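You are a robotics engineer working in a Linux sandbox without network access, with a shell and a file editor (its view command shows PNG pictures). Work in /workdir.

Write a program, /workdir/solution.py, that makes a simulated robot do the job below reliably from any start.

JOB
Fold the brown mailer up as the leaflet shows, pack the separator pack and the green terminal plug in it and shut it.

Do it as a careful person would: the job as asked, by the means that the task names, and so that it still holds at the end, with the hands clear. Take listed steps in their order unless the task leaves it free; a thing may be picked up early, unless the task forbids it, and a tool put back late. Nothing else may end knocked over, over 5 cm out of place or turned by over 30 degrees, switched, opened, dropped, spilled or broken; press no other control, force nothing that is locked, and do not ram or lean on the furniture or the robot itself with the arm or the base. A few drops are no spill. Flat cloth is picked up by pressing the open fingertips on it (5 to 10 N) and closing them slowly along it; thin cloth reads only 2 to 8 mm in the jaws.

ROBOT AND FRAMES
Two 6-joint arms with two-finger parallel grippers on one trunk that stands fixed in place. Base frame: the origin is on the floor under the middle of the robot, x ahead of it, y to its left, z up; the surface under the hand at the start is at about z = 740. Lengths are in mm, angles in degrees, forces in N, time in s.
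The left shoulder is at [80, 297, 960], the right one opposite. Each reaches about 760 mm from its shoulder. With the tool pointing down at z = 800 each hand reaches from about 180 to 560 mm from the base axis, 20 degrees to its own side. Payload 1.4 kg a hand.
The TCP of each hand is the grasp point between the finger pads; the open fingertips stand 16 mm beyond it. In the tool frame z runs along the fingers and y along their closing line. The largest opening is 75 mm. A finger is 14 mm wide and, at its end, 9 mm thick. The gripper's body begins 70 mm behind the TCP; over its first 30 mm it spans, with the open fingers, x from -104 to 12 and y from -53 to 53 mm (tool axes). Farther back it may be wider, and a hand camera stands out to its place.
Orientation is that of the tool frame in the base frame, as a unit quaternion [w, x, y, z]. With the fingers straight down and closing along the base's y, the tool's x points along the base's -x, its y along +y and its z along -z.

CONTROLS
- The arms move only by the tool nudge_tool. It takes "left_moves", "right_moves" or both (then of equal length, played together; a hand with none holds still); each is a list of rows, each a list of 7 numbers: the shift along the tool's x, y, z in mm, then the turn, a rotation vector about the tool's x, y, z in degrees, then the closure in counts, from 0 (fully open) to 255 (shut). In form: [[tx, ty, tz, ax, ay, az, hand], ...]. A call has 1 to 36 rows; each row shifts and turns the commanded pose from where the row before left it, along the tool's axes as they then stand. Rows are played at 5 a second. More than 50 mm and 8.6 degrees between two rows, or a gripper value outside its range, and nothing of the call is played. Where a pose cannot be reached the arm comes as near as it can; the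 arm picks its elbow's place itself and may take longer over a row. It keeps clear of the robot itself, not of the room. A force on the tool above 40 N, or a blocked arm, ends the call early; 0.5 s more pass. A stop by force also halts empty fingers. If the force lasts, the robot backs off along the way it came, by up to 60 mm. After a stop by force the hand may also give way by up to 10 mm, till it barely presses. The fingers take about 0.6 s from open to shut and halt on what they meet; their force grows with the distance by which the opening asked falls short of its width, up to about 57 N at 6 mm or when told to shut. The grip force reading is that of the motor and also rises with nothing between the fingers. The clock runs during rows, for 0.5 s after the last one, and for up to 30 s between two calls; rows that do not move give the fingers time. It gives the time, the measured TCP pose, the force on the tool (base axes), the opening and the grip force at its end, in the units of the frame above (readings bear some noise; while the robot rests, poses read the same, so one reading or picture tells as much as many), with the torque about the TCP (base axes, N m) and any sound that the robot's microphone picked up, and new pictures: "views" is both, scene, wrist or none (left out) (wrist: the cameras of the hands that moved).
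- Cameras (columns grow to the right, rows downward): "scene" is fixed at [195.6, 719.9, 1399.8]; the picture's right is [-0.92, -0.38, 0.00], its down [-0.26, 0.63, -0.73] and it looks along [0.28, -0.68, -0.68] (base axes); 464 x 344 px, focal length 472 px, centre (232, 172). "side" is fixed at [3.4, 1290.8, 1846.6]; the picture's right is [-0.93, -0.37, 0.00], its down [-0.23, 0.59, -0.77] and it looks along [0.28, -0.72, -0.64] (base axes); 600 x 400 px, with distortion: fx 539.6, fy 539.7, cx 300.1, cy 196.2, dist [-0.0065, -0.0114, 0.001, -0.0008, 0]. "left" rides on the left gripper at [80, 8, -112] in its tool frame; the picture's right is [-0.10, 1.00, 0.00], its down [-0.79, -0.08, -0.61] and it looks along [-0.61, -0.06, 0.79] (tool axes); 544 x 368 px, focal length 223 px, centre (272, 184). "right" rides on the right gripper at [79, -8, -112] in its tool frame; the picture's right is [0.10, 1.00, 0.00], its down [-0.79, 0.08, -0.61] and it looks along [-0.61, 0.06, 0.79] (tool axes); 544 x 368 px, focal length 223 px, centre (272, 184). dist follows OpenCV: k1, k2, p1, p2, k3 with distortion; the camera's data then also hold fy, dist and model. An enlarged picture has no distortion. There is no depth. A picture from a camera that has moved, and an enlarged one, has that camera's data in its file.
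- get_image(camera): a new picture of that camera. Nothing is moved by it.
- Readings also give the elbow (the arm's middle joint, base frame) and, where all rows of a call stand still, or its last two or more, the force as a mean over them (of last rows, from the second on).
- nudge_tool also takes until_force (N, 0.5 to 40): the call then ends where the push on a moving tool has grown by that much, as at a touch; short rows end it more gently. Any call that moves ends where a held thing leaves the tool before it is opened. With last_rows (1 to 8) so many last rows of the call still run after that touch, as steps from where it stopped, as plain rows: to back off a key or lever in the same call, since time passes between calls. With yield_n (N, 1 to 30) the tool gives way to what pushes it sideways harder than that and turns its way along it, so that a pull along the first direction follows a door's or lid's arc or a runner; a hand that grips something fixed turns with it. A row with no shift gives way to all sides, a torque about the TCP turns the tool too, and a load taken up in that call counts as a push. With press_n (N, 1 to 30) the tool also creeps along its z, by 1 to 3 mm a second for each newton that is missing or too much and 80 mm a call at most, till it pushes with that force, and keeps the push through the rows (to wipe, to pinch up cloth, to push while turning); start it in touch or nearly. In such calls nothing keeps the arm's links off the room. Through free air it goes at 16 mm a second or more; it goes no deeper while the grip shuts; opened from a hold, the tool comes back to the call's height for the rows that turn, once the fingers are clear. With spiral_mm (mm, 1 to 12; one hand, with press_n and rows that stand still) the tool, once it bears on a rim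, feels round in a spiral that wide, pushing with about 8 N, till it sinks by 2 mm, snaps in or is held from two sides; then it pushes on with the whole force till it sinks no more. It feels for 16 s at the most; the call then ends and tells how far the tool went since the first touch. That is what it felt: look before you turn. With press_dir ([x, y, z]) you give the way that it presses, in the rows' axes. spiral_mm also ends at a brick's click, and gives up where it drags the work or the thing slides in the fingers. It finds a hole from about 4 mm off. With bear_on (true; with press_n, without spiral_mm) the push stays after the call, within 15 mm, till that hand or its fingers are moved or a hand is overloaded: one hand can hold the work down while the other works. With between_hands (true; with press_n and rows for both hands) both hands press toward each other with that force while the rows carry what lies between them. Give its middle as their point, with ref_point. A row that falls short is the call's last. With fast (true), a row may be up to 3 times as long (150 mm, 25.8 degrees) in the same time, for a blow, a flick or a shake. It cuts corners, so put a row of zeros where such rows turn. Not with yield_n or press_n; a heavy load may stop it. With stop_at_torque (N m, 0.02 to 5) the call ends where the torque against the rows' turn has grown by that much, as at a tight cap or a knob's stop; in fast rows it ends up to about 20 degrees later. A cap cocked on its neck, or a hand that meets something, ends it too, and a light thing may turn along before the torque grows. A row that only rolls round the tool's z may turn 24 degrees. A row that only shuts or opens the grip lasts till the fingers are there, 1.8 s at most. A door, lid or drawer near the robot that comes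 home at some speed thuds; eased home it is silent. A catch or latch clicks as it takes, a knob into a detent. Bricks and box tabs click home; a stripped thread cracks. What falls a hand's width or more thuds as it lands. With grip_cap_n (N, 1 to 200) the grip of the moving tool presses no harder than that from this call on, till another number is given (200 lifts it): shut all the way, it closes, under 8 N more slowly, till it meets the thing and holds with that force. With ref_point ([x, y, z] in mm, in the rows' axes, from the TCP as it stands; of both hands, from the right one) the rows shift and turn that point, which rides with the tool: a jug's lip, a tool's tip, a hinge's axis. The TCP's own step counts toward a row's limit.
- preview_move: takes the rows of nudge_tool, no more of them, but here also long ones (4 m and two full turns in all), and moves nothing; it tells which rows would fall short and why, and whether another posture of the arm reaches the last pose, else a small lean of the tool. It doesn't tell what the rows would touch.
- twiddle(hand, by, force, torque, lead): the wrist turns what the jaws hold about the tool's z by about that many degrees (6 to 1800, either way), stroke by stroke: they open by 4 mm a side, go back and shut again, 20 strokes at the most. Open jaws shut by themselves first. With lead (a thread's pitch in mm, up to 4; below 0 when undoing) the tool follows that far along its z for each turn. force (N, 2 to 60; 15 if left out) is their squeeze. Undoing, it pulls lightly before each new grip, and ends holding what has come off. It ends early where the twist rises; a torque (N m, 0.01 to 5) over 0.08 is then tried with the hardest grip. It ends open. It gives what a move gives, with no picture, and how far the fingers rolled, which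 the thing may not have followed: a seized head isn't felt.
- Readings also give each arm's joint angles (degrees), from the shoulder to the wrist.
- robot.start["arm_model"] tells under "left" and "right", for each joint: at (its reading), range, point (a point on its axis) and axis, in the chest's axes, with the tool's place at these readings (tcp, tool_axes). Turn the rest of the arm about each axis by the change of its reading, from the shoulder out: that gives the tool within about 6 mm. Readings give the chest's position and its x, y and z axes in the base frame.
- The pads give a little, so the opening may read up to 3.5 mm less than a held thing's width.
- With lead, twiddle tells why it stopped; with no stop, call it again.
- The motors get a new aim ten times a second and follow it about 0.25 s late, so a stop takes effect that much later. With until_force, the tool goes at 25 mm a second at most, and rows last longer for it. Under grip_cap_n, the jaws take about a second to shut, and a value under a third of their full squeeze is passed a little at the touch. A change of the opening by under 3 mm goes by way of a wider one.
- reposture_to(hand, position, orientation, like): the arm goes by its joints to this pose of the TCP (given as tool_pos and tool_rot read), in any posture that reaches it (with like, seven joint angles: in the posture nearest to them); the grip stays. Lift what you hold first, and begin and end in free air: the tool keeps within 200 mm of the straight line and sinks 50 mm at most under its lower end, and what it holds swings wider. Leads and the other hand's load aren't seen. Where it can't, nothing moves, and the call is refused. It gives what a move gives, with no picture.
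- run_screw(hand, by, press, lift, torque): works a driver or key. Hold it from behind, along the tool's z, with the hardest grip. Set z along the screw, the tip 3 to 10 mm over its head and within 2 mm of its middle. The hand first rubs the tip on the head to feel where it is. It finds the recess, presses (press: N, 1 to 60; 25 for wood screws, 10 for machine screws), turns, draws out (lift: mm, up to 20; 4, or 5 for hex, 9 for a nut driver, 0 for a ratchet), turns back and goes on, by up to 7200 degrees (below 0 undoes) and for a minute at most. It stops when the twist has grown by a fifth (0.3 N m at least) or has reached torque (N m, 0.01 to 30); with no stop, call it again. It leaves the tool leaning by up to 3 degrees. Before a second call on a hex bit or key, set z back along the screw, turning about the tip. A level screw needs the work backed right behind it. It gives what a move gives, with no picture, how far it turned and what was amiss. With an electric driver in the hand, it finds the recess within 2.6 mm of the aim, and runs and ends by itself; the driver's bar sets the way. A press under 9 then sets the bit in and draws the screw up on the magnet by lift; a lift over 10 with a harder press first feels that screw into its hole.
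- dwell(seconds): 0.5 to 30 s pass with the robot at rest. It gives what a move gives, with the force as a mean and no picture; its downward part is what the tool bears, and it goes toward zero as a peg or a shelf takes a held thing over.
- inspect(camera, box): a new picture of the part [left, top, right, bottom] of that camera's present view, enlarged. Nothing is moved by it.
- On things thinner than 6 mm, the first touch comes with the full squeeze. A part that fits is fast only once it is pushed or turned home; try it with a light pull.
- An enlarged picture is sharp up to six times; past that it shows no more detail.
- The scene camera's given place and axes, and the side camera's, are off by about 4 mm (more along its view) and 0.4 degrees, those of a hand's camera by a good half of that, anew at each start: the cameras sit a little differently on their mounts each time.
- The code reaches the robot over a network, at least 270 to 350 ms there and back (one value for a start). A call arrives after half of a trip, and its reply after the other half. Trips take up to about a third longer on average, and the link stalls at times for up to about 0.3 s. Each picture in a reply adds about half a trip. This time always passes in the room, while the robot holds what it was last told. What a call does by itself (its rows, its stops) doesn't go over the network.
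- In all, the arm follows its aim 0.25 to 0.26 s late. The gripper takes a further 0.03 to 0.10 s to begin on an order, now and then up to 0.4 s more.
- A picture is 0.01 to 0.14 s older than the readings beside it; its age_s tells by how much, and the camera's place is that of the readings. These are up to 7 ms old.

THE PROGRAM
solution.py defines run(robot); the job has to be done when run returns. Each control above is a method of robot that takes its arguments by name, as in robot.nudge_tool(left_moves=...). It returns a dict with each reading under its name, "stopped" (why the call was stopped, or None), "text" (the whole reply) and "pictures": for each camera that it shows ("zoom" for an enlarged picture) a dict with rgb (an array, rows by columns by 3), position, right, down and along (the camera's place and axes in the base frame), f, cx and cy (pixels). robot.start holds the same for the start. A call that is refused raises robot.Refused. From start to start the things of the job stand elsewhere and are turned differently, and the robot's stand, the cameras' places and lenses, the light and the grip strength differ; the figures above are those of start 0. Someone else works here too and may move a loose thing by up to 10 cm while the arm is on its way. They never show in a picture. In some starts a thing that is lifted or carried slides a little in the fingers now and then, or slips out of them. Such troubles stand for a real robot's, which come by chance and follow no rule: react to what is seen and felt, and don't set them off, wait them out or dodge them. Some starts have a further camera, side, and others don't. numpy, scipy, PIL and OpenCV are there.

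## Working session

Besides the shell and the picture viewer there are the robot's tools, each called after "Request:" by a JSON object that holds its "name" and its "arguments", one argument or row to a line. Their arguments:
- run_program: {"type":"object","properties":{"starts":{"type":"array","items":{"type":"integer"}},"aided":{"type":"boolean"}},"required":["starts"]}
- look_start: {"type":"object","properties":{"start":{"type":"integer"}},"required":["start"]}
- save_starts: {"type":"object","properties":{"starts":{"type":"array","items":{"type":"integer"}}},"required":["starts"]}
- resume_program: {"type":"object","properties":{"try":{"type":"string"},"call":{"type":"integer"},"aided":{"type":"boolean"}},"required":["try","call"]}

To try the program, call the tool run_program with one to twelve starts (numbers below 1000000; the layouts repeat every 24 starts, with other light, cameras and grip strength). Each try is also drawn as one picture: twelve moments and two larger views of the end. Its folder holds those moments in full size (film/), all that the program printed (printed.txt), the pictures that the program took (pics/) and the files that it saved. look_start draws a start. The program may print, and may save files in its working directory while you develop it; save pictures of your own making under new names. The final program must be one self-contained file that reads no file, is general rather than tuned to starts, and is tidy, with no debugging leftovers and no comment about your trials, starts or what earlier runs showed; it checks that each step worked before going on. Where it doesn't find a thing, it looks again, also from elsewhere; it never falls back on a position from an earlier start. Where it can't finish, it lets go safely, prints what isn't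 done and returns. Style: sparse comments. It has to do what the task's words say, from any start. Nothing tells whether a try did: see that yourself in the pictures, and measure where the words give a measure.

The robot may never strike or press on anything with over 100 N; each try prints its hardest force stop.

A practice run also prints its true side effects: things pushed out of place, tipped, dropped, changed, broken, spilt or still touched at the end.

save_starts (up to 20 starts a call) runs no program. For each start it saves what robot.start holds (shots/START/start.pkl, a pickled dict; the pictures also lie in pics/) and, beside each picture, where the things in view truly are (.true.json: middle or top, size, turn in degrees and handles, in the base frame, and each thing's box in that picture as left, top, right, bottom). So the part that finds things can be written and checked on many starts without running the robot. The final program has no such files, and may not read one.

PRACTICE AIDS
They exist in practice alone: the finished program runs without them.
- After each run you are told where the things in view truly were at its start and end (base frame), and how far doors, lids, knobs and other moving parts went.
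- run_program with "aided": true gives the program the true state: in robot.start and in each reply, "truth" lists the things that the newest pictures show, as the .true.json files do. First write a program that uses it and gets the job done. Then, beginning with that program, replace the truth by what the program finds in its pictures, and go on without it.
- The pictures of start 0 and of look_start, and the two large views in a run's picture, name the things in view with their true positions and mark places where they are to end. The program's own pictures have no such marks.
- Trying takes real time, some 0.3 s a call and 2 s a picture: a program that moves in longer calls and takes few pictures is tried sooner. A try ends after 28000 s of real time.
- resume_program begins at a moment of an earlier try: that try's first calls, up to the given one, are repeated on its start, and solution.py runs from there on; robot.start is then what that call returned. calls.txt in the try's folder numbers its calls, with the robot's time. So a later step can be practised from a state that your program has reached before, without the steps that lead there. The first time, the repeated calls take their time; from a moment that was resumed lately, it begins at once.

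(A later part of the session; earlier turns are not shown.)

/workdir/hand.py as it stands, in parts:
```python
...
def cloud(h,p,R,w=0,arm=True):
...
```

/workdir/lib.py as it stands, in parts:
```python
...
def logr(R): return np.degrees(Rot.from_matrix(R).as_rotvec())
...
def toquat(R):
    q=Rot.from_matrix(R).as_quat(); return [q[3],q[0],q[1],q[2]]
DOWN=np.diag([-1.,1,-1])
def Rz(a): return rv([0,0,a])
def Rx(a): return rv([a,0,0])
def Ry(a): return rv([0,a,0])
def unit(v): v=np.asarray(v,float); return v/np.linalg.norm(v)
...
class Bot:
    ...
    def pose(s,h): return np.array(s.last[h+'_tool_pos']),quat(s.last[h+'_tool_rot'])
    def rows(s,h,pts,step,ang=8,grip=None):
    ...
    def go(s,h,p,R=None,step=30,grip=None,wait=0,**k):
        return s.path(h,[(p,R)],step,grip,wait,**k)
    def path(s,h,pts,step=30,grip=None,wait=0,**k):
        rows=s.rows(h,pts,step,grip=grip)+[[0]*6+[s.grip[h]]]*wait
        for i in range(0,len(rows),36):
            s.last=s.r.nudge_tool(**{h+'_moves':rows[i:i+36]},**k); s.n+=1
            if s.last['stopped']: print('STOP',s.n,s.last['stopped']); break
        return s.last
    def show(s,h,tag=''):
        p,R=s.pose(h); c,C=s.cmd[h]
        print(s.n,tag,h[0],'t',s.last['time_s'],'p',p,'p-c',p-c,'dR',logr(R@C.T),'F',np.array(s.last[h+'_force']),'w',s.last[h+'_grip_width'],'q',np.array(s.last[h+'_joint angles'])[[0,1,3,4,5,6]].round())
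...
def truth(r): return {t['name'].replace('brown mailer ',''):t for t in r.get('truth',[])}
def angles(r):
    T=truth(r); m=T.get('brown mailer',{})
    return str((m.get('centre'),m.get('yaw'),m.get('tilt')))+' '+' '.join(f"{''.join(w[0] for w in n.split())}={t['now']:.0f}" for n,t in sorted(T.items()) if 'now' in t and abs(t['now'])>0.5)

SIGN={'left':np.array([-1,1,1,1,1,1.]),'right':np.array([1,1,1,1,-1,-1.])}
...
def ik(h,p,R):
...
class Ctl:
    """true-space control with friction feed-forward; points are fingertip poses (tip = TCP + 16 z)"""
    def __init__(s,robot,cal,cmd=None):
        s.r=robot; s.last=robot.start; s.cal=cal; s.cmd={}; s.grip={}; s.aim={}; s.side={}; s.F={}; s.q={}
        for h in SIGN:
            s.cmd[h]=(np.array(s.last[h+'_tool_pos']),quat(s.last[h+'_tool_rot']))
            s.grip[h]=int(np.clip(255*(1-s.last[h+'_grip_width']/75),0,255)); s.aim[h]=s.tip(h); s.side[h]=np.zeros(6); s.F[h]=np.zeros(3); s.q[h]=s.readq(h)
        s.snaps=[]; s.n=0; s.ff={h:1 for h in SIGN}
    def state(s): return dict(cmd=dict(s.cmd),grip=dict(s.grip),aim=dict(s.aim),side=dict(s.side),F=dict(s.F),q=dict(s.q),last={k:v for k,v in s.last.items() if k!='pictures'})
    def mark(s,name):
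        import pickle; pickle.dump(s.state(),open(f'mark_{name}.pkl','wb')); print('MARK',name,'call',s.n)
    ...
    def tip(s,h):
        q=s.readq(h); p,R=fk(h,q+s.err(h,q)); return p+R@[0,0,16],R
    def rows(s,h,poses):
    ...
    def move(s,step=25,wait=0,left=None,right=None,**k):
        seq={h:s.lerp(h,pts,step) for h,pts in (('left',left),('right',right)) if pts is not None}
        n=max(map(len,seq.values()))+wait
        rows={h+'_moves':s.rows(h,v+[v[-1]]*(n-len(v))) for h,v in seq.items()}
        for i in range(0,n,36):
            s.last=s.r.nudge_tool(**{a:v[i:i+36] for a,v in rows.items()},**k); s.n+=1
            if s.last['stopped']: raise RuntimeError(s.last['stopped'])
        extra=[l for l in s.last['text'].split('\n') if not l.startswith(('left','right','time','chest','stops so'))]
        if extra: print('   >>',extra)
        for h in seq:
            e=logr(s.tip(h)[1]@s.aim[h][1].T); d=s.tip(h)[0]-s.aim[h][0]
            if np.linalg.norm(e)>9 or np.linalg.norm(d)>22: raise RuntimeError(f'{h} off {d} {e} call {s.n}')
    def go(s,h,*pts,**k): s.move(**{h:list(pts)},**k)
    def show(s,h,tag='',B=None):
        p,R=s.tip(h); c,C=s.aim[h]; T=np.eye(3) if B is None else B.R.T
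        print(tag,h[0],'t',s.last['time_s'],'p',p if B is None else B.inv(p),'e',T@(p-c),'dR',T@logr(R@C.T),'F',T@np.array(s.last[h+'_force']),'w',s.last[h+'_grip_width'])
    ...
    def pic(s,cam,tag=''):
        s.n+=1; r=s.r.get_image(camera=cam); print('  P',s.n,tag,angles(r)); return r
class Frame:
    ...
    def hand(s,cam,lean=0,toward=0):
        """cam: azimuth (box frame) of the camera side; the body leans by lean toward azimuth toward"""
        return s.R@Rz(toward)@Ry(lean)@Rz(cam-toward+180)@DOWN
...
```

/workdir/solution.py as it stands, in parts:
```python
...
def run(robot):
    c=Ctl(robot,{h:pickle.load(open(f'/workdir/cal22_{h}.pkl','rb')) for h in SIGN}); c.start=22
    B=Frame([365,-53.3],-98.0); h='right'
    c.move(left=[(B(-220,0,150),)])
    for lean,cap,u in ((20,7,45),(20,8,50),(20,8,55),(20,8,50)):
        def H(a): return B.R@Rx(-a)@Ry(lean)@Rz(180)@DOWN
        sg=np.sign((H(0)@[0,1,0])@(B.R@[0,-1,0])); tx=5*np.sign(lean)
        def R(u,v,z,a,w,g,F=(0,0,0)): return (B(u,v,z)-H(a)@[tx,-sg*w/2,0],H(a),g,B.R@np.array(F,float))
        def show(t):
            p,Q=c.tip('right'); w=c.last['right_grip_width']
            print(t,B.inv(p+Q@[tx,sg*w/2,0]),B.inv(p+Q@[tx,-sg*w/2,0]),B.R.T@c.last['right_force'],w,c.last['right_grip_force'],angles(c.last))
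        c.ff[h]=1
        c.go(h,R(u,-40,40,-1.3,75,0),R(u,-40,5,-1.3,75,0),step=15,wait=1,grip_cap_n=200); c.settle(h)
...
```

Request:
{"name": "run_program", "arguments": {
  "starts": [22],
  "aided": true
}}

```text
start 22: the program crashed; ended at 20 s after 7 calls; force stops 0; side effects: spares box is still touched; picture: runs/022_start22/film.png
truly, at the start (base frame, mm): brown mailer middle [365.0, -53.0, 741.0], turned -98.0 degrees; separator pack middle [488.0, 231.0, 749.0], turned 111.0 degrees; brown mailer inside top [369.0, -54.0, 742.0], turned -98.0 degrees; green terminal plug middle [605.0, -225.0, 749.0], turned -74.0 degrees; brown mailer left front ear middle [298.0, 64.0, 741.0], turned to -0.0 degrees (shut 90.0, open 0.0); brown mailer left wall top middle [385.0, 94.0, 741.0], turned to 0.0 degrees (shut 90.0, open 0.0); brown mailer left outer wall middle [381.0, 62.0, 741.0], turned to -0.0 degrees (shut 90.0, open 0.0); brown mailer left inner wall middle [389.0, 125.0, 741.0], turned to 0.0 degrees (shut 90.0, open 0.0); brown mailer front wall middle [283.0, -42.0, 741.0], turned to 0.0 degrees (shut 90.0, open 0.0); brown mailer left back ear middle [461.0, 42.0, 741.0], turned to 0.0 degrees (shut 90.0, open 0.0); brown mailer back wall middle [448.0, -64.0, 741.0], turned to -0.0 degrees (shut 90.0, open 0.0); brown mailer left lid wing middle [544.0, 23.0, 741.0], turned to 0.0 degrees (shut 90.0, open 0.0); brown mailer right front ear middle [269.0, -148.0, 741.0], turned to -0.0 degrees (shut 90.0, open 0.0); brown mailer right outer wall middle [349.0, -168.0, 741.0], turned to -0.0 degrees (shut 90.0, open 0.0); brown mailer lid middle [529.0, -76.0, 741.0], turned to -0.0 degrees (shut 90.0, open 0.0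); brown mailer right inner wall middle [340.0, -231.0, 741.0], turned to 0.0 degrees (shut 90.0, open 0.0)
truly, at the end (base frame, mm): brown mailer middle [362.0, -53.0, 741.0], turned -98.0 degrees; separator pack middle [488.0, 231.0, 749.0], turned 111.0 degrees; brown mailer inside top [366.0, -53.0, 742.0], turned -98.0 degrees; green terminal plug middle [605.0, -225.0, 749.0], turned -74.0 degrees; brown mailer right front ear middle [266.0, -147.0, 741.0], turned to 0.0 degrees (shut 90.0, open 0.0); brown mailer front wall middle [280.0, -41.0, 741.0], turned to 0.1 degrees (shut 90.0, open 0.0); brown mailer right outer wall middle [346.0, -168.0, 741.0], turned to 0.0 degrees (shut 90.0, open 0.0); brown mailer right wall top middle [342.0, -200.0, 741.0], turned to -0.0 degrees (shut 90.0, open 0.0); brown mailer right inner wall middle [337.0, -231.0, 741.0], turned to -0.0 degrees (shut 90.0, open 0.0); brown mailer right back ear middle [428.0, -170.0, 741.0], turned to 0.0 degrees (shut 90.0, open 0.0); brown mailer back wall middle [445.0, -64.0, 741.0], turned to -0.0 degrees (shut 90.0, open 0.0); brown mailer left front ear middle [296.0, 64.0, 741.0], turned to 0.0 degrees (shut 90.0, open 0.0); brown mailer left inner wall middle [387.0, 126.0, 741.0], turned to -0.0 degrees (shut 90.0, open 0.0); brown mailer left outer wall middle [378.0, 62.0, 741.0], turned to 0.1 degrees (shut 90.0, open 0.0); brown mailer left wall top middle [383.0, 94.0, 741.0], turned to -0.0 degrees (shut 90.0, open 0.0); brown mailer left back ear middle [458.0, 42.0, 741.0], turned to -0.0 degrees (shut 90.0, open 0.0)
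truly, parts that move: brown mailer left front ear turns from 90 (shut) to 0 (open) degrees: -0 at the start, -0 to -0 on the way, 0 at the end; brown mailer left wall top turns from 90 (shut) to 0 (open) degrees: 0 at the start, 0 to 0 on the way, -0 at the end; brown mailer left outer wall turns from 90 (shut) to 0 (open) degrees: -0 at the start, -0 to 0.1 on the way, 0.1 at the end; brown mailer left inner wall turns from 90 (shut) to 0 (open) degrees: 0 at the start, 0 to 0 on the way, -0 at the end; brown mailer front wall turns from 90 (shut) to 0 (open) degrees: 0 at the start, 0 to 0.1 on the way, 0.1 at the end; brown mailer left back ear turns from 90 (shut) to 0 (open) degrees: 0 at the start, 0 to 0 on the way, -0 at the end; brown mailer back wall turns from 90 (shut) to 0 (open) degrees: -0 at the start, -0 to -0 on the way, -0 at the end; brown mailer left lid wing turns from 90 (shut) to 0 (open) degrees: 0 at the start, 0 to 0 on the way, 0 at the end
down [  47.6 -118.1   -0.7] [ 47.3 -43.5   0.2] [-0.5 -1.6 18. ] 74.6 0.1 ([365.0, -53.0, 741.0], -98.0, 0) 
shut [  48.1 -114.4   -1. ] [ 47.7 -44.5   0.3] [ 0.4 -2.1 17.3] 69.9 8.2 ([364.0, -53.0, 741.0], -98.0, 0) 
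Traceback (most recent call last):
  File "solution.py", line 21, in run
    c.go(h,*[R(u,-40,1,k,w-k*.07,g,(0,0,-16)) for k in (5,11,17,23,29,35)],views='wrist'); show(a)
    ~~~~^^^^^^^^^^^^^^^^^^^^^^^^^^^^^^^^^^^^^^^^^^^^^^^^^^^^^^^^^^^^^^^^^^^^^^^^^^^^^^^^^
  File "/workdir/lib.py", line 141, in go
    def go(s,h,*pts,**k): s.move(**{h:list(pts)},**k)
                          ~~~~~~^^^^^^^^^^^^^^^^^^^^^
  File "/workdir/lib.py", line 140, in move
    if np.linalg.norm(e)>9 or np.linalg.norm(d)>22: raise RuntimeError(f'{h} off {d} {e} call {s.n}')
                                                    ^^^^^^^^^^^^^^^^^^^^^^^^^^^^^^^^^^^^^^^^^^^^^^^^^
RuntimeError: right off [ 15.7  -6.4 -16.2] [-2.  -5.5  2. ] call 7
```

```bash
cd /workdir && sed -i 's/np.linalg.norm(d)>22/np.linalg.norm(d)>40/' lib.py && sed -i 's/((20,7,45),(20,8,50),(20,8,55),(20,8,50))/((20,10,45),(20,12,50),(20,10,55),(30,10,50),(10,10,50),(20,15,50),(20,10,40),(20,10,50))/' solution.py
```

```text
(no output)
```

Request:
{"name": "run_program", "arguments": {
  "starts": [22],
  "aided": true
}}

```text
start 22: the program crashed; ended at 72 s after 37 calls; force stops 0; side effects: spares box is still touched; picture: runs/023_start22/film.png
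truly, at the start (base frame, mm): brown mailer middle [365.0, -53.0, 741.0], turned -98.0 degrees; separator pack middle [488.0, 231.0, 749.0], turned 111.0 degrees; brown mailer inside top [369.0, -54.0, 742.0], turned -98.0 degrees; green terminal plug middle [605.0, -225.0, 749.0], turned -74.0 degrees; brown mailer left front ear middle [298.0, 64.0, 741.0], turned to -0.0 degrees (shut 90.0, open 0.0); brown mailer left wall top middle [385.0, 94.0, 741.0], turned to 0.0 degrees (shut 90.0, open 0.0); brown mailer left outer wall middle [381.0, 62.0, 741.0], turned to -0.0 degrees (shut 90.0, open 0.0); brown mailer left inner wall middle [389.0, 125.0, 741.0], turned to 0.0 degrees (shut 90.0, open 0.0); brown mailer front wall middle [283.0, -42.0, 741.0], turned to 0.0 degrees (shut 90.0, open 0.0); brown mailer left back ear middle [461.0, 42.0, 741.0], turned to 0.0 degrees (shut 90.0, open 0.0); brown mailer back wall middle [448.0, -64.0, 741.0], turned to -0.0 degrees (shut 90.0, open 0.0); brown mailer left lid wing middle [544.0, 23.0, 741.0], turned to 0.0 degrees (shut 90.0, open 0.0); brown mailer right front ear middle [269.0, -148.0, 741.0], turned to -0.0 degrees (shut 90.0, open 0.0); brown mailer right outer wall middle [349.0, -168.0, 741.0], turned to -0.0 degrees (shut 90.0, open 0.0); brown mailer lid middle [529.0, -76.0, 741.0], turned to -0.0 degrees (shut 90.0, open 0.0); brown mailer right inner wall middle [340.0, -231.0, 741.0], turned to 0.0 degrees (shut 90.0, open 0.0)
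truly, at the end (base frame, mm): brown mailer middle [361.0, -53.0, 741.0], turned -99.0 degrees; separator pack middle [488.0, 231.0, 749.0], turned 111.0 degrees; brown mailer inside top [365.0, -54.0, 742.0], turned -99.0 degrees; green terminal plug middle [605.0, -225.0, 749.0], turned -74.0 degrees; brown mailer left outer wall middle [379.0, 62.0, 741.0], turned to 0.2 degrees (shut 90.0, open 0.0); brown mailer right front ear middle [265.0, -146.0, 750.0], turned to 0.0 degrees (shut 90.0, open 0.0); brown mailer left wall top middle [384.0, 94.0, 741.0], turned to -0.0 degrees (shut 90.0, open 0.0); brown mailer left back ear middle [459.0, 40.0, 741.0], turned to 0.2 degrees (shut 90.0, open 0.0); brown mailer front wall middle [281.0, -40.0, 750.0], turned to 18.3 degrees (shut 90.0, open 0.0); brown mailer left front ear middle [298.0, 65.0, 750.0], turned to -0.0 degrees (shut 90.0, open 0.0); brown mailer back wall middle [444.0, -66.0, 741.0], turned to 0.0 degrees (shut 90.0, open 0.0); brown mailer left inner wall middle [389.0, 125.0, 741.0], turned to -0.0 degrees (shut 90.0, open 0.0); brown mailer right outer wall middle [343.0, -168.0, 741.0], turned to 0.0 degrees (shut 90.0, open 0.0); brown mailer right wall top middle [338.0, -200.0, 741.0], turned to 0.0 degrees (shut 90.0, open 0.0); brown mailer right inner wall middle [334.0, -231.0, 741.0], turned to 0.0 degrees (shut 90.0, open 0.0); brown mailer left lid wing middle [542.0, 20.0, 741.0], turned to -0.0 degrees (shut 90.0, open 0.0)
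truly, parts that move: brown mailer left front ear turns from 90 (shut) to 0 (open) degrees: -0 at the start, -0 to -0 on the way, -0 at the end; brown mailer left wall top turns from 90 (shut) to 0 (open) degrees: 0 at the start, -0.1 to 0 on the way, -0 at the end; brown mailer left outer wall turns from 90 (shut) to 0 (open) degrees: -0 at the start, -0 to 0.3 on the way, 0.2 at the end; brown mailer left inner wall turns from 90 (shut) to 0 (open) degrees: 0 at the start, 0 to 0 on the way, -0 at the end; brown mailer front wall turns from 90 (shut) to 0 (open) degrees: 0 at the start, 0 to 44.9 on the way, 18.3 at the end; brown mailer left back ear turns from 90 (shut) to 0 (open) degrees: 0 at the start, 0 to 0.2 on the way, 0.2 at the end; brown mailer back wall turns from 90 (shut) to 0 (open) degrees: -0 at the start, -0 to -0 on the way, 0 at the end; brown mailer left lid wing turns from 90 (shut) to 0 (open) degrees: 0 at the start, 0 to 0 on the way, -0 at the end
down [  47.7 -118.3   -0.6] [ 47.5 -43.7   0.2] [-0.6 -1.7 18.4] 74.6 0.1 ([365.0, -53.0, 741.0], -98.0, 0) 
shut [  48.4 -114.3   -0.9] [ 47.9 -44.6   0.3] [ 0.4 -1.9 17.4] 69.7 7.1 ([364.0, -53.0, 741.0], -98.0, 0) 
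35 [ 48.9 -46.4  -0.2] [ 48.9 -46.3  -0.3] [-0.3 -1.6  7.6] 0.2 20.8 ([359.0, -53.0, 741.0], -98.0, 0) fw=1
  P 10  ([361.0, -53.0, 741.0], -98.0, 0) fw=1
down [  54.  -118.    -0.5] [ 53.9 -43.3   0.4] [ 1.4 -2.8 19.7] 74.7 0.0 ([361.0, -53.0, 741.0], -98.0, 0) fw=1
shut [  54.3 -114.9   -1.2] [ 54.1 -44.    0.2] [ 2.2 -3.7 19.9] 70.9 12.7 ([360.0, -53.0, 741.0], -98.0, 0) fw=1
35 [ 55.9 -70.5  17.4] [ 55.5 -38.5  -1.3] [ 1.4 -3.4 12.2] 37.0 0.0 ([360.0, -53.0, 741.0], -98.0, 0) fw=4
  P 20  ([360.0, -53.0, 741.0], -98.0, 0) fw=4
down [  58.  -117.1   -0.5] [ 57.9 -42.7   0.4] [-0.4 -2.1 16.6] 74.4 0.2 ([360.0, -53.0, 741.0], -98.0, 0) fw=4
shut [  58.4 -114.3   -1. ] [ 58.1 -44.2   0.2] [ 0.7 -2.3 17.4] 70.1 10.2 ([360.0, -53.0, 741.0], -98.0, 0) fw=4
35 [ 61.1 -93.3  32.3] [ 60.7 -41.2  -1.2] [ 1.2 -5.  14.5] 62.0 6.5 ([361.0, -53.0, 741.0], -99.0, 0) fw=45
  P 28  ([361.0, -53.0, 741.0], -99.0, 0) fw=18
hold l t 65.8 p [-51.2   4.5  -0.3] e [-6.2 -5.5 -2.3] dR [-1.3  1.4  0.4] F [-0.5  0.  14.6] w 0.0
Traceback (most recent call last):
  File "solution.py", line 31, in run
    c.go(h,(B(U,-124,6),),wait=1); c.settle(h); c.go(h,(B(U,-116,4),),step=8,views='wrist'); c.show(h,'under',B)
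                                                ~~~~^^^^^^^^^^^^^^^^^^^^^^^^^^^^^^^^^^^^^^^
  File "/workdir/lib.py", line 141, in go
    def go(s,h,*pts,**k): s.move(**{h:list(pts)},**k)
                          ~~~~~~^^^^^^^^^^^^^^^^^^^^^
  File "/workdir/lib.py", line 140, in move
    if np.linalg.norm(e)>9 or np.linalg.norm(d)>40: raise RuntimeError(f'{h} off {d} {e} call {s.n}')
                                                    ^^^^^^^^^^^^^^^^^^^^^^^^^^^^^^^^^^^^^^^^^^^^^^^^^
RuntimeError: right off [ 8.4 -0.8 40.4] [-0.6  7.6  0.3] call 37
```

```bash
cd /workdir && cat > solution.py <<'E'
import sys,time,pickle,re; sys.path.insert(0,'/workdir')
from lib import *
def run(robot):
    c=Ctl(robot,{h:np.zeros(30) for h in SIGN})
    B=Frame([0,0],-90.0)
    c.move(left=[([250,400,1000],)],right=[([350,-100,950],B.hand(0),255)])
    def prev(h,poses,g=255):
        p,R=c.cmd[h]; out=[]
        for P,Q in poses:
            P=P-Q@[0,0,16]; out.append([*map(float,R.T@(P-p)),*map(float,logr(R.T@Q)),g]); p,R=P,Q
        t=robot.preview_move(**{h+'_moves':out})['text']
        m=re.search(r'\(row (\d+): ([^;]*); short by ([\d.]+)',t)
        return (int(m[1])-1,m[2],float(m[3])) if m else (None,'',0)
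    def probe(P0,P1,H,via=[]):
        P0=np.array(P0,float); P1=np.array(P1,float); n=30
        pre=[(np.array(v,float),H) for v in via]
        k,why,sh=prev('right',pre+[(P0+(P1-P0)*i/n,H) for i in range(n+1)])
        if k is None or k<=len(pre): return None,why
        k-=len(pre)
        return P0+(P1-P0)*(k/n)-unit(P1-P0)*sh,why
    for x in (60,80,100,110,120,130,140,150,160,170,180,200):
        print('top',x,*probe([x,-50,920],[x,-50,770],B.hand(0),[[350,-50,950]]))
    for z in (850,830,810,790,770,750,730,700,660):
        print('front',z,*probe([250,-50,z],[100,-50,z],B.hand(0),[[350,-50,z]]))
    rng=np.random.default_rng(0); log=[]
    for i in range(400):
        H=B.hand(rng.uniform(-180,90),rng.uniform(0,60),rng.uniform(-200,30)); y=rng.uniform(-150,50); z=rng.uniform(740,800)
        if min(ik('right',np.array([x,y,z])-H@[0,0,16],H)[1] for x in (370,300,230))<3: continue
        P,why=probe([370,y,z],[160,y,z],H,[[370,y,880]])
        if P is not None and 'body' in why: log.append((P,H))
    print(len(log)); pickle.dump(log,open('bar.pkl','wb'))
E
```

```text
(no output)
```

Request:
{"name": "run_program", "arguments": {
  "starts": [22,3]
}}

```text
start 22: the program ran to its end; ended at 96 s after 318 calls; force stops 0; side effects: none; picture: runs/024_start22/film.png
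truly, at the start (base frame, mm): brown mailer middle [365.0, -53.0, 741.0], turned -98.0 degrees; separator pack middle [488.0, 231.0, 749.0], turned 111.0 degrees; brown mailer inside top [369.0, -54.0, 742.0], turned -98.0 degrees; green terminal plug middle [605.0, -225.0, 749.0], turned -74.0 degrees; brown mailer left front ear middle [298.0, 64.0, 741.0], turned to -0.0 degrees (shut 90.0, open 0.0); brown mailer left wall top middle [385.0, 94.0, 741.0], turned to 0.0 degrees (shut 90.0, open 0.0); brown mailer left outer wall middle [381.0, 62.0, 741.0], turned to -0.0 degrees (shut 90.0, open 0.0); brown mailer left inner wall middle [389.0, 125.0, 741.0], turned to 0.0 degrees (shut 90.0, open 0.0); brown mailer front wall middle [283.0, -42.0, 741.0], turned to 0.0 degrees (shut 90.0, open 0.0); brown mailer left back ear middle [461.0, 42.0, 741.0], turned to 0.0 degrees (shut 90.0, open 0.0); brown mailer back wall middle [448.0, -64.0, 741.0], turned to -0.0 degrees (shut 90.0, open 0.0); brown mailer left lid wing middle [544.0, 23.0, 741.0], turned to 0.0 degrees (shut 90.0, open 0.0); brown mailer right front ear middle [269.0, -148.0, 741.0], turned to -0.0 degrees (shut 90.0, open 0.0); brown mailer right outer wall middle [349.0, -168.0, 741.0], turned to -0.0 degrees (shut 90.0, open 0.0); brown mailer lid middle [529.0, -76.0, 741.0], turned to -0.0 degrees (shut 90.0, open 0.0); brown mailer right inner wall middle [340.0, -231.0, 741.0], turned to 0.0 degrees (shut 90.0, open 0.0)
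truly, at the end (base frame, mm): brown mailer middle [365.0, -53.0, 741.0], turned -98.0 degrees; separator pack middle [488.0, 231.0, 749.0], turned 111.0 degrees; brown mailer inside top [369.0, -54.0, 742.0], turned -98.0 degrees; green terminal plug middle [605.0, -225.0, 749.0], turned -74.0 degrees; brown mailer right outer wall middle [349.0, -168.0, 741.0], turned to -0.0 degrees (shut 90.0, open 0.0); brown mailer right front ear middle [269.0, -148.0, 741.0], turned to -0.0 degrees (shut 90.0, open 0.0); brown mailer right wall top middle [345.0, -200.0, 741.0], turned to 0.0 degrees (shut 90.0, open 0.0); brown mailer front wall middle [283.0, -42.0, 741.0], turned to 0.0 degrees (shut 90.0, open 0.0); brown mailer right back ear middle [431.0, -170.0, 741.0], turned to 0.0 degrees (shut 90.0, open 0.0); brown mailer back wall middle [448.0, -64.0, 741.0], turned to -0.0 degrees (shut 90.0, open 0.0); brown mailer right inner wall middle [340.0, -231.0, 741.0], turned to 0.0 degrees (shut 90.0, open 0.0); brown mailer left outer wall middle [381.0, 62.0, 741.0], turned to -0.0 degrees (shut 90.0, open 0.0); brown mailer left front ear middle [298.0, 64.0, 741.0], turned to -0.0 degrees (shut 90.0, open 0.0); brown mailer right lid wing middle [517.0, -175.0, 741.0], turned to 0.0 degrees (shut 90.0, open 0.0); brown mailer lid middle [529.0, -76.0, 741.0], turned to -0.0 degrees (shut 90.0, open 0.0); brown mailer left back ear middle [461.0, 42.0, 741.0], turned to 0.0 degrees (shut 90.0, open 0.0)
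truly, parts that move: brown mailer left front ear turns from 90 (shut) to 0 (open) degrees: -0 at the start, -0 to -0 on the way, -0 at the end; brown mailer left wall top turns from 90 (shut) to 0 (open) degrees: 0 at the start, 0 to 0 on the way, 0 at the end; brown mailer left outer wall turns from 90 (shut) to 0 (open) degrees: -0 at the start, -0 to -0 on the way, -0 at the end; brown mailer left inner wall turns from 90 (shut) to 0 (open) degrees: 0 at the start, 0 to 0 on the way, 0 at the end; brown mailer front wall turns from 90 (shut) to 0 (open) degrees: 0 at the start, 0 to 0 on the way, 0 at the end; brown mailer left back ear turns from 90 (shut) to 0 (open) degrees: 0 at the start, 0 to 0 on the way, 0 at the end; brown mailer back wall turns from 90 (shut) to 0 (open) degrees: -0 at the start, -0 to -0 on the way, -0 at the end; brown mailer left lid wing turns from 90 (shut) to 0 (open) degrees: 0 at the start, 0 to 0 on the way, 0 at the end
top 60 [ 60. -50. 860.] the arm would meet the robot's body
top 80 [ 80. -50. 860.] the arm would meet the robot's body
top 100 [100. -50. 860.] the arm would meet the robot's body
top 110 [110. -50. 859.] the arm would meet the robot's body
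top 120 [120. -50. 859.] the arm would meet the robot's body
top 130 [130. -50. 859.] the arm would meet the robot's body
top 140 [140. -50. 859.] the arm would meet the robot's body
top 150 [150. -50. 859.] the arm would meet the robot's body
top 160 [160. -50. 859.] the arm would meet the robot's body
top 170 [170. -50. 858.] the arm would meet the robot's body
top 180 [180. -50. 826.] the arm would meet the robot's body
top 200 [200. -50. 780.] the arm would meet the robot's body
front 850 [172. -50. 850.] the arm would meet the robot's body
front 830 [178. -50. 830.] the arm would meet the robot's body
front 810 [180. -50. 810.] the arm would meet the robot's body
front 790 [188. -50. 790.] the arm would meet the robot's body
front 770 [214. -50. 770.] the arm would meet the robot's body
front 750 [217. -50. 750.] the arm would meet the robot's body
front 730 [217. -50. 730.] the arm would meet the robot's body
front 700 [217. -50. 700.] the arm would meet the robot's body
front 660 [213. -50. 660.] the arm would meet the robot's body
267

start 3: the program ran to its end; ended at 110 s after 318 calls; force stops 0; side effects: none; picture: runs/024_start3/film.png
truly, at the start (base frame, mm): brown mailer middle [353.0, -88.0, 741.0], turned -74.0 degrees; separator pack middle [385.0, 239.0, 749.0], turned -57.0 degrees; brown mailer inside top [357.0, -86.0, 742.0], turned -74.0 degrees; green terminal plug middle [540.0, -348.0, 749.0], turned -56.0 degrees; brown mailer left inner wall middle [303.0, 86.0, 741.0], turned to 0.0 degrees (shut 90.0, open 0.0); brown mailer left wall top middle [312.0, 55.0, 741.0], turned to 0.0 degrees (shut 90.0, open 0.0); brown mailer left outer wall middle [321.0, 24.0, 741.0], turned to -0.0 degrees (shut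 90.0, open 0.0); brown mailer left front ear middle [245.0, -7.0, 741.0], turned to -0.0 degrees (shut 90.0, open 0.0); brown mailer left back ear middle [402.0, 38.0, 741.0], turned to 0.0 degrees (shut 90.0, open 0.0); brown mailer front wall middle [273.0, -110.0, 741.0], turned to 0.0 degrees (shut 90.0, open 0.0); brown mailer back wall middle [433.0, -64.0, 741.0], turned to -0.0 degrees (shut 90.0, open 0.0); brown mailer left lid wing middle [486.0, 55.0, 741.0], turned to 0.0 degrees (shut 90.0, open 0.0); brown mailer lid middle [512.0, -42.0, 741.0], turned to -0.0 degrees (shut 90.0, open 0.0); brown mailer right front ear middle [304.0, -213.0, 741.0], turned to -0.0 degrees (shut 90.0, open 0.0); brown mailer right outer wall middle [385.0, -199.0, 741.0], turned to -0.0 degrees (shut 90.0, open 0.0); brown mailer right back ear middle [461.0, -168.0, 741.0], turned to 0.0 degrees (shut 90.0, open 0.0)
truly, at the end (base frame, mm): brown mailer middle [353.0, -88.0, 741.0], turned -74.0 degrees; separator pack middle [385.0, 239.0, 749.0], turned -57.0 degrees; brown mailer inside top [357.0, -86.0, 742.0], turned -74.0 degrees; green terminal plug middle [540.0, -348.0, 749.0], turned -56.0 degrees; brown mailer front wall middle [273.0, -110.0, 741.0], turned to 0.0 degrees (shut 90.0, open 0.0); brown mailer back wall middle [433.0, -64.0, 741.0], turned to -0.0 degrees (shut 90.0, open 0.0); brown mailer right outer wall middle [385.0, -199.0, 741.0], turned to -0.0 degrees (shut 90.0, open 0.0); brown mailer right front ear middle [304.0, -213.0, 741.0], turned to -0.0 degrees (shut 90.0, open 0.0); brown mailer left outer wall middle [321.0, 24.0, 741.0], turned to -0.0 degrees (shut 90.0, open 0.0); brown mailer right back ear middle [461.0, -168.0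, 741.0], turned to 0.0 degrees (shut 90.0, open 0.0); brown mailer right wall top middle [394.0, -230.0, 741.0], turned to 0.0 degrees (shut 90.0, open 0.0); brown mailer left front ear middle [245.0, -7.0, 741.0], turned to -0.0 degrees (shut 90.0, open 0.0); brown mailer left back ear middle [402.0, 38.0, 741.0], turned to 0.0 degrees (shut 90.0, open 0.0); brown mailer left wall top middle [312.0, 55.0, 741.0], turned to 0.0 degrees (shut 90.0, open 0.0); brown mailer lid middle [512.0, -42.0, 741.0], turned to -0.0 degrees (shut 90.0, open 0.0); brown mailer right inner wall middle [403.0, -261.0, 741.0], turned to 0.0 degrees (shut 90.0, open 0.0)
truly, parts that move: brown mailer left inner wall turns from 90 (shut) to 0 (open) degrees: 0 at the start, 0 to 0 on the way, 0 at the end; brown mailer left wall top turns from 90 (shut) to 0 (open) degrees: 0 at the start, 0 to 0 on the way, 0 at the end; brown mailer left outer wall turns from 90 (shut) to 0 (open) degrees: -0 at the start, -0 to -0 on the way, -0 at the end; brown mailer left front ear turns from 90 (shut) to 0 (open) degrees: -0 at the start, -0 to -0 on the way, -0 at the end; brown mailer left back ear turns from 90 (shut) to 0 (open) degrees: 0 at the start, 0 to 0 on the way, 0 at the end; brown mailer front wall turns from 90 (shut) to 0 (open) degrees: 0 at the start, 0 to 0 on the way, 0 at the end; brown mailer back wall turns from 90 (shut) to 0 (open) degrees: -0 at the start, -0 to -0 on the way, -0 at the end; brown mailer left lid wing turns from 90 (shut) to 0 (open) degrees: 0 at the start, 0 to 0 on the way, 0 at the end
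top 60 [ 60. -50. 860.] the arm would meet the robot's body
top 80 [ 80. -50. 860.] the arm would meet the robot's body
top 100 [100. -50. 860.] the arm would meet the robot's body
top 110 [110. -50. 860.] the arm would meet the robot's body
top 120 [120. -50. 860.] the arm would meet the robot's body
top 130 [130. -50. 860.] the arm would meet the robot's body
top 140 [140. -50. 860.] the arm would meet the robot's body
top 150 [150. -50. 860.] the arm would meet the robot's body
top 160 [160. -50. 860.] the arm would meet the robot's body
top 170 [170. -50. 859.] the arm would meet the robot's body
top 180 [180. -50. 828.] the arm would meet the robot's body
top 200 [200. -50. 780.] the arm would meet the robot's body
front 850 [172. -50. 850.] the arm would meet the robot's body
front 830 [179. -50. 830.] the arm would meet the robot's body
front 810 [181. -50. 810.] the arm would meet the robot's body
front 790 [189. -50. 790.] the arm would meet the robot's body
front 770 [215. -50. 770.] the arm would meet the robot's body
front 750 [217. -50. 750.] the arm would meet the robot's body
front 730 [217. -50. 730.] the arm would meet the robot's body
front 700 [218. -50. 700.] the arm would meet the robot's body
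front 660 [214. -50. 660.] the arm would meet the robot's body
267
```

```bash
cd /workdir; ls -la --time-style=full-iso runs/024* runs/025* | grep -e calls -e printed -e bar
```

```text
-rw-r--r--  1 agent agent   42842 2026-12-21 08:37:00.447569008 +0000 bar.pkl
-rw-r--r--  1 agent agent    7502 1970-01-01 00:00:00.000000000 +0000 calls.txt
-rw-r--r--  1 agent agent    1301 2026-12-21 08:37:00.443569008 +0000 printed.txt
-rw-r--r--  1 agent agent   42842 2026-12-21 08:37:10.591451057 +0000 bar.pkl
-rw-r--r--  1 agent agent    7534 1970-01-01 00:00:00.000000000 +0000 calls.txt
-rw-r--r--  1 agent agent    1301 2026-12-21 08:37:10.587569008 +0000 printed.txtls: cannot access 'runs/025*': No such file or directory
```

```bash
cd /workdir && cat > tools/bar.py <<'E'
import sys,pickle; sys.path.insert(0,'/workdir')
from hand import *
log=pickle.load(open('runs/024_start22/bar.pkl','rb')); o={}
for P,H in log:
    X,L=cloud('right',P-H@[0,0,16],H,0)
    dx=X[:,0]-152; dz=X[:,2]-847
    d=np.where((dx>0)|(dz>0),np.hypot(np.maximum(dx,0),np.maximum(dz,0)),np.maximum(dx,dz))
    j=np.argmin(d); o.setdefault(L[j],[]).append((d[j],*(H.T@(X[j]-P)+[0,0,16]).round()))
for k,v in o.items():
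    v=np.array(v); print(k,len(v),np.percentile(v[:,0],[0,10,50,90,100]))
    for r in v[np.argsort(v[:,0])[[0,len(v)//4,len(v)//2,3*len(v)//4,-2 if len(v)>1 else 0,-1]]]: print('    ',r)
E
python3 tools/bar.py
```

```text
body 144 [-6.1 -2.5  4.4 15.3 20.6]
     [ -6.1  12.  -53.  -70. ]
     [  0.4  12.  -53.  -70. ]
     [  4.5   1.   53.  -70. ]
     [  9.9  12.   53.  -70. ]
     [ 20.2  12.   53.  -70. ]
     [  20.6   12.    53.  -100. ]
f2+ 18 [ 4.5  7.7 11.  24.3 29.2]
     [  4.5  11.   32.  -61. ]
     [  8.1  11.   32.  -58. ]
     [ 11.4  10.   27.  -47. ]
     [ 22.9  11.   29.  -52. ]
     [ 26.2 -92.   18.  -60. ]
     [ 29.2 -79.   16.  -54. ]
cam 71 [-28.    6.    8.9  12.   18.1]
     [ -28.  105.    5. -123.]
     [   7.  105.  -18. -123.]
     [   8.9   90.     5.  -104. ]
     [  10.5  101.     5.  -118. ]
     [  13.   98.    2. -114.]
     [  18.1   87.     5.  -137. ]
motor 11 [16.8 17.7 21.7 24.2 24.9]
     [  16.8  -44.    29.  -167. ]
     [  17.9  -58.    25.  -195. ]
     [  21.7  -73.     0.  -176. ]
     [  23.8  -73.     0.  -190. ]
     [  24.2  -69.    14.  -181. ]
     [  24.9  -44.    29.  -138. ]
f0+ 3 [ 8.   8.9 12.4 12.6 12.6]
     [ 8.  6.  4. 16.]
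     [ 8.  6.  4. 16.]
     [12.4  6.   4.  16. ]
     [12.6  6.   4.  16. ]
     [12.4  6.   4.  16. ]
     [12.6  6.   4.  16. ]
f1+ 12 [ 9.1  9.5 11.2 19.8 28.6]
     [  9.1   9.   20.  -32. ]
     [  9.9  10.   26.  -45. ]
     [ 11.4  10.   23.  -39. ]
     [ 15.8   5.   23.  -40. ]
     [ 20.2  10.   26.  -45. ]
     [ 28.6 -51.   13.  -38. ]
f2- 4 [ 7.7  8.5 11.5 15.2 16.3]
     [  7.7  11.  -31.  -56. ]
     [ 10.4  10.  -29.  -51. ]
     [ 12.7  11.  -30.  -54. ]
     [ 16.3  11.  -29.  -52. ]
     [ 12.7  11.  -30.  -54. ]
     [ 16.3  11.  -29.  -52. ]
f0- 1 [13.1 13.1 13.1 13.1 13.1]
     [13.1  6.  -4.  16. ]
     [13.1  6.  -4.  16. ]
     [13.1  6.  -4.  16. ]
     [13.1  6.  -4.  16. ]
     [13.1  6.  -4.  16. ]
     [13.1  6.  -4.  16. ]
f1- 2 [ 8.5  8.7  9.4 10.2 10.4]
     [  8.5  10.  -26.  -45. ]
     [  8.5  10.  -26.  -45. ]
     [ 10.4  10.  -24.  -42. ]
     [ 10.4  10.  -24.  -42. ]
     [  8.5  10.  -26.  -45. ]
     [ 10.4  10.  -24.  -42. ]
lug 1 [5. 5. 5. 5. 5.]
     [   5. -102.   16. -125.]
     [   5. -102.   16. -125.]
     [   5. -102.   16. -125.]
     [   5. -102.   16. -125.]
     [   5. -102.   16. -125.]
     [   5. -102.   16. -125.]
```

```bash
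cd /workdir
cat > solution.py <<'E'
import sys,time,pickle; sys.path.insert(0,'/workdir')
from lib import *
def run(robot):
    c=Ctl(robot,{h:pickle.load(open(f'/workdir/cal22_{h}.pkl','rb')) for h in SIGN}); c.start=22
    for h in SIGN:
        p,R=c.cmd[h]; c.last=robot.reposture_to(hand=h,position=list(p+[0,0,20]),orientation=toquat(R)); c.cmd[h]=(p+[0,0,20],R); c.aim[h]=c.tip(h)
    h='right'; r=c.pic('scene'); m=truth(r)['brown mailer']; B=Frame(m['centre'],m['yaw']); a0=truth(r)['front wall']['now']
    HR=B.R@Rx(6)@Ry(30)@Rz(180)@DOWN; HL=B.hand(180,35,190); U=60
    c.move(right=[(B(U,-118,70),HR,255)],grip_cap_n=200); c.move(left=[(B(-40,10,60),HL,255),(B(-40,10,8),)])
    c.ff['left']=0; c.go('left',(B(-40,10,2),None,None,(0,0,-15)),wait=1); c.show('left','hold',B)
    def arc(a,r=60): return B(U,-53.4-r*np.cos(np.radians(a)),1+r*np.sin(np.radians(a)))+B.R@[-4,-4,-10]
    c.go(h,(B(U,-119,8),),wait=1); c.go(h,(B(U,-114,8),),step=8,views='wrist'); c.show(h,'under',B)
    last=a0+4
    for a in (45,60,75,90,110,125,140):
        c.go(h,*[(arc(k),) for k in np.arange(a,last,-8)[::-1]],wait=1); c.show(h,a,B); print('held',angles(c.last))
        back=[(arc(k),) for k in np.arange(a,max(a*.35,18),-8)]
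        if a==90:
            c.go(h,*back,wait=2); print('  back',angles(c.last)); c.go(h,*back[::-1],wait=1)
            c.last=robot.dwell(seconds=20); c.n+=1; print('held 20s',angles(c.last))
        c.go(h,*back,wait=2); print('  back',angles(c.last))
        last=max(a*.35,18)
    c.pic('scene'); c.mark('a')
    for i in range(3): print(angles(robot.dwell(seconds=15)))
E
```

```text
(no output)
```

Request:
{"name": "resume_program", "arguments": {
  "try": "023_start22",
  "call": 28,
  "aided": true
}}

```text
start 22: the program ran to its end; ended at 181 s after 29 calls; force stops 0; side effects: spares box is still touched; picture: runs/025_start22/film.png
truly, at the start (base frame, mm): brown mailer middle [365.0, -53.0, 741.0], turned -98.0 degrees; separator pack middle [488.0, 231.0, 749.0], turned 111.0 degrees; brown mailer inside top [369.0, -54.0, 742.0], turned -98.0 degrees; green terminal plug middle [605.0, -225.0, 749.0], turned -74.0 degrees; brown mailer left front ear middle [298.0, 64.0, 741.0], turned to -0.0 degrees (shut 90.0, open 0.0); brown mailer left wall top middle [385.0, 94.0, 741.0], turned to 0.0 degrees (shut 90.0, open 0.0); brown mailer left outer wall middle [381.0, 62.0, 741.0], turned to -0.0 degrees (shut 90.0, open 0.0); brown mailer left inner wall middle [389.0, 125.0, 741.0], turned to 0.0 degrees (shut 90.0, open 0.0); brown mailer front wall middle [283.0, -42.0, 741.0], turned to 0.0 degrees (shut 90.0, open 0.0); brown mailer left back ear middle [461.0, 42.0, 741.0], turned to 0.0 degrees (shut 90.0, open 0.0); brown mailer back wall middle [448.0, -64.0, 741.0], turned to -0.0 degrees (shut 90.0, open 0.0); brown mailer left lid wing middle [544.0, 23.0, 741.0], turned to 0.0 degrees (shut 90.0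, open 0.0); brown mailer right front ear middle [269.0, -148.0, 741.0], turned to -0.0 degrees (shut 90.0, open 0.0); brown mailer right outer wall middle [349.0, -168.0, 741.0], turned to -0.0 degrees (shut 90.0, open 0.0); brown mailer lid middle [529.0, -76.0, 741.0], turned to -0.0 degrees (shut 90.0, open 0.0); brown mailer right inner wall middle [340.0, -231.0, 741.0], turned to 0.0 degrees (shut 90.0, open 0.0)
truly, at the end (base frame, mm): brown mailer middle [361.0, -52.0, 741.0], turned -98.0 degrees; separator pack middle [488.0, 231.0, 749.0], turned 111.0 degrees; brown mailer inside top [365.0, -53.0, 742.0], turned -98.0 degrees; green terminal plug middle [605.0, -225.0, 749.0], turned -74.0 degrees; brown mailer left outer wall middle [377.0, 62.0, 741.0], turned to 0.0 degrees (shut 90.0, open 0.0); brown mailer right front ear middle [264.0, -146.0, 741.0], turned to 0.0 degrees (shut 90.0, open 0.0); brown mailer left back ear middle [457.0, 42.0, 741.0], turned to 0.0 degrees (shut 90.0, open 0.0); brown mailer left wall top middle [382.0, 94.0, 741.0], turned to -0.0 degrees (shut 90.0, open 0.0); brown mailer back wall middle [443.0, -64.0, 741.0], turned to 0.0 degrees (shut 90.0, open 0.0); brown mailer left front ear middle [295.0, 65.0, 741.0], turned to 0.0 degrees (shut 90.0, open 0.0); brown mailer front wall middle [278.0, -40.0, 741.0], turned to 0.2 degrees (shut 90.0, open 0.0); brown mailer left inner wall middle [387.0, 126.0, 741.0], turned to -0.0 degrees (shut 90.0, open 0.0); brown mailer right outer wall middle [344.0, -167.0, 741.0], turned to 0.0 degrees (shut 90.0, open 0.0); brown mailer right wall top middle [339.0, -199.0, 741.0], turned to -0.0 degrees (shut 90.0, open 0.0); brown mailer right inner wall middle [335.0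, -231.0, 741.0], turned to -0.0 degrees (shut 90.0, open 0.0); brown mailer left lid wing middle [540.0, 23.0, 741.0], turned to 0.0 degrees (shut 90.0, open 0.0)
truly, parts that move: brown mailer left front ear turns from 90 (shut) to 0 (open) degrees: -0 at the start, -0 to -0 on the way, 0 at the end; brown mailer left wall top turns from 90 (shut) to 0 (open) degrees: 0 at the start, 0 to 0 on the way, -0 at the end; brown mailer left outer wall turns from 90 (shut) to 0 (open) degrees: -0 at the start, -0 to 0.1 on the way, 0 at the end; brown mailer left inner wall turns from 90 (shut) to 0 (open) degrees: 0 at the start, 0 to 0 on the way, -0 at the end; brown mailer front wall turns from 90 (shut) to 0 (open) degrees: 0 at the start, 0 to 0.3 on the way, 0.2 at the end; brown mailer left back ear turns from 90 (shut) to 0 (open) degrees: 0 at the start, 0 to 0 on the way, 0 at the end; brown mailer back wall turns from 90 (shut) to 0 (open) degrees: -0 at the start, -0 to -0 on the way, 0 at the end; brown mailer left lid wing turns from 90 (shut) to 0 (open) degrees: 0 at the start, 0 to 0 on the way, 0 at the end
  P 1  ([360.0, -52.0, 741.0], -98.0, 0) 
hold l t 65.1 p [-45.7   3.   -0.2] e [-5.7 -7.  -2.2] dR [-1.4  1.4 -0. ] F [-0.8 -0.2 15.1] w 0.0
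under r t 67.5 p [  61.6 -114.6   38.4] e [ 1.6 -0.6 30.4] dR [-0.1 -0.6 -0.1] F [ 1.1 -2.1  1.4] w 0.0
45 r t 69.9 p [ 54.  -98.3  66.8] e [-2.   1.6 33.4] dR [0.4 0.5 0.1] F [-0.4 -1.1 -3.1] w 0.0
held ([360.0, -52.0, 741.0], -98.0, 0) 
  back ([360.0, -52.0, 741.0], -98.0, 0) 
60 r t 74.1 p [ 55.2 -85.6  75.5] e [-0.8  1.8 32.5] dR [0.2 0.4 0.1] F [-1.6 -0.9 -3. ] w 0.0
held ([360.0, -52.0, 741.0], -98.0, 0) 
  back ([360.0, -52.0, 741.0], -98.0, 0) 
75 r t 78.8 p [ 55.  -72.6  78.5] e [-1.   0.3 29.6] dR [-0.2 -0.1  0.3] F [ 2.  -4.1 -0.2] w 0.0
held ([360.0, -52.0, 741.0], -98.0, 0) 
  back ([360.0, -52.0, 741.0], -98.0, 0) 
90 r t 84.0 p [ 55.  -57.1  81.9] e [-1.   0.3 30.9] dR [-0.2  0.1  0.1] F [ 1.5 -3.3 -0.6] w 0.0
held ([360.0, -52.0, 741.0], -98.0, 0) 
  back ([360.0, -52.0, 741.0], -98.0, 0) 
held 20s ([361.0, -52.0, 741.0], -98.0, 0) 
  back ([361.0, -52.0, 741.0], -98.0, 0) 
110 r t 116.1 p [ 56.7 -37.1  77.8] e [ 0.7 -0.2 30.4] dR [-0.2  0.1 -0.1] F [ 2.1 -4.   1. ] w 0.0
held ([361.0, -52.0, 741.0], -98.0, 0) 
  back ([361.0, -52.0, 741.0], -98.0, 0) 
125 r t 122.4 p [ 54.9 -23.1  70.4] e [-1.1 -0.1 30.2] dR [-0.  -0.1  0.3] F [ 1.7 -4.4  0. ] w 0.0
held ([361.0, -52.0, 741.0], -98.0, 0) 
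  back ([361.0, -52.0, 741.0], -98.0, 0) 
140 r t 129.5 p [ 55.  -13.6  60.2] e [-1.  -2.1 30.6] dR [-0.7 -0.2  0.1] F [ 1.5 -3.2  0.6] w 0.0
held ([361.0, -52.0, 741.0], -98.0, 0) 
  back ([361.0, -52.0, 741.0], -98.0, 0) 
  P 24  ([361.0, -52.0, 741.0], -98.0, 0) 
MARK a call 24
([361.0, -52.0, 741.0], -98.0, 0) 
([361.0, -52.0, 741.0], -98.0, 0) 
([361.0, -52.0, 741.0], -98.0, 0)
```

```bash
cd /workdir && python3 - <<'E'
s=open('lib.py').read()
s=s.replace("""            s.last=s.r.nudge_tool(**{a:v[i:i+36] for a,v in rows.items()},**k); s.n+=1
            if s.last['stopped']: raise""","""            if s.pre:
                t=s.r.preview_move(**{a:v[i:i+36] for a,v in rows.items()})['text']; s.n+=1
                if 'fall short' in t: raise RuntimeError(t)
            s.last=s.r.nudge_tool(**{a:v[i:i+36] for a,v in rows.items()},**k); s.n+=1
            if s.last['stopped']: raise""")
s=s.replace("s.snaps=[];","s.pre=True;")
open('lib.py','w').write(s)
E
cat > solution.py <<'E'
import sys,time,pickle; sys.path.insert(0,'/workdir')
from lib import *
def run(robot):
    c=Ctl(robot,{h:pickle.load(open(f'/workdir/cal22_{h}.pkl','rb')) for h in SIGN}); c.start=22
    B=Frame([365,-53.3],-98.0); h='right'
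    c.move(left=[(B(-220,0,150),)])
    for lean,cap,u in ((20,10,45),(20,12,50),(20,10,55),(30,10,50),(10,10,50),(20,15,50),(20,10,40),(20,10,50)):
        def H(a): return B.R@Rx(-a)@Ry(lean)@Rz(180)@DOWN
        sg=np.sign((H(0)@[0,1,0])@(B.R@[0,-1,0])); tx=5*np.sign(lean)
        def R(u,v,z,a,w,g,F=(0,0,0)): return (B(u,v,z)-H(a)@[tx,-sg*w/2,0],H(a),g,B.R@np.array(F,float))
        c.ff[h]=1
        c.go(h,R(u,-40,40,-1.3,75,0),R(u,-40,5,-1.3,75,0),step=15,wait=1,grip_cap_n=200); c.settle(h)
        c.ff[h]=0
        c.go(h,R(u,-40,1,-1.3,75,0,(0,0,-18)),wait=1)
        g=255; c.go(h,R(u,-40,1,-1.3,72,g,(0,0,-18)),wait=5,grip_cap_n=cap)
        w=c.last['right_grip_width']; a=35
        c.go(h,*[R(u,-40,1,k,w-k*.07,g,(0,0,-16)) for k in (5,11,17,23,29,35)],views='wrist'); print(angles(c.last))
        c.go(h,R(u,-40,1,a,75,0,(0,0,-12)),wait=2); c.go(h,R(u,-40,40,a,75,0)); r=c.pic('scene')
        m=truth(r)['brown mailer']; B=Frame(m['centre'],m['yaw'])
        a0=truth(r)['front wall']['now']
        if a0>12: break
    c.ff[h]=1
    HR=B.R@Ry(30)@Rz(180)@DOWN; HL=B.hand(180,35,190); U=60
    c.move(right=[(B(U,-118,70),HR,255)],grip_cap_n=200)
    def arc(a,r=60): return B(U,-53.4-r*np.cos(np.radians(a)),1+r*np.sin(np.radians(a)))+B.R@[-4,-4,-10]
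    c.go(h,(B(U,-119,8),),wait=1)
    c.move(left=[(B(-45,10,60),HL,255),(B(-45,10,8),)])
    c.ff['left']=0; c.go('left',(B(-45,10,2),None,None,(0,0,-15)),wait=1); c.show('left','hold',B)
    c.go(h,(B(U,-114,8),),step=8,views='wrist'); c.show(h,'under',B)
    last=a0+4
    for a in (45,60,75,90,110,125,140):
        c.go(h,*[(arc(k),) for k in np.arange(a,last,-8)[::-1]],wait=1); print(a,'held',angles(c.last))
        back=[(arc(k),) for k in np.arange(a,max(a*.35,18),-8)]
        if a==90:
            c.go(h,*back,wait=2); print('  back',angles(c.last)); c.go(h,*back[::-1],wait=1)
            c.last=robot.dwell(seconds=20); c.n+=1; print('held 20s',angles(c.last))
        c.go(h,*back,wait=2); print('  back',angles(c.last))
        last=max(a*.35,18)
    c.pic('scene'); c.mark('a')
    for i in range(3): print(angles(robot.dwell(seconds=15)))
E
```

```text
(no output)
```

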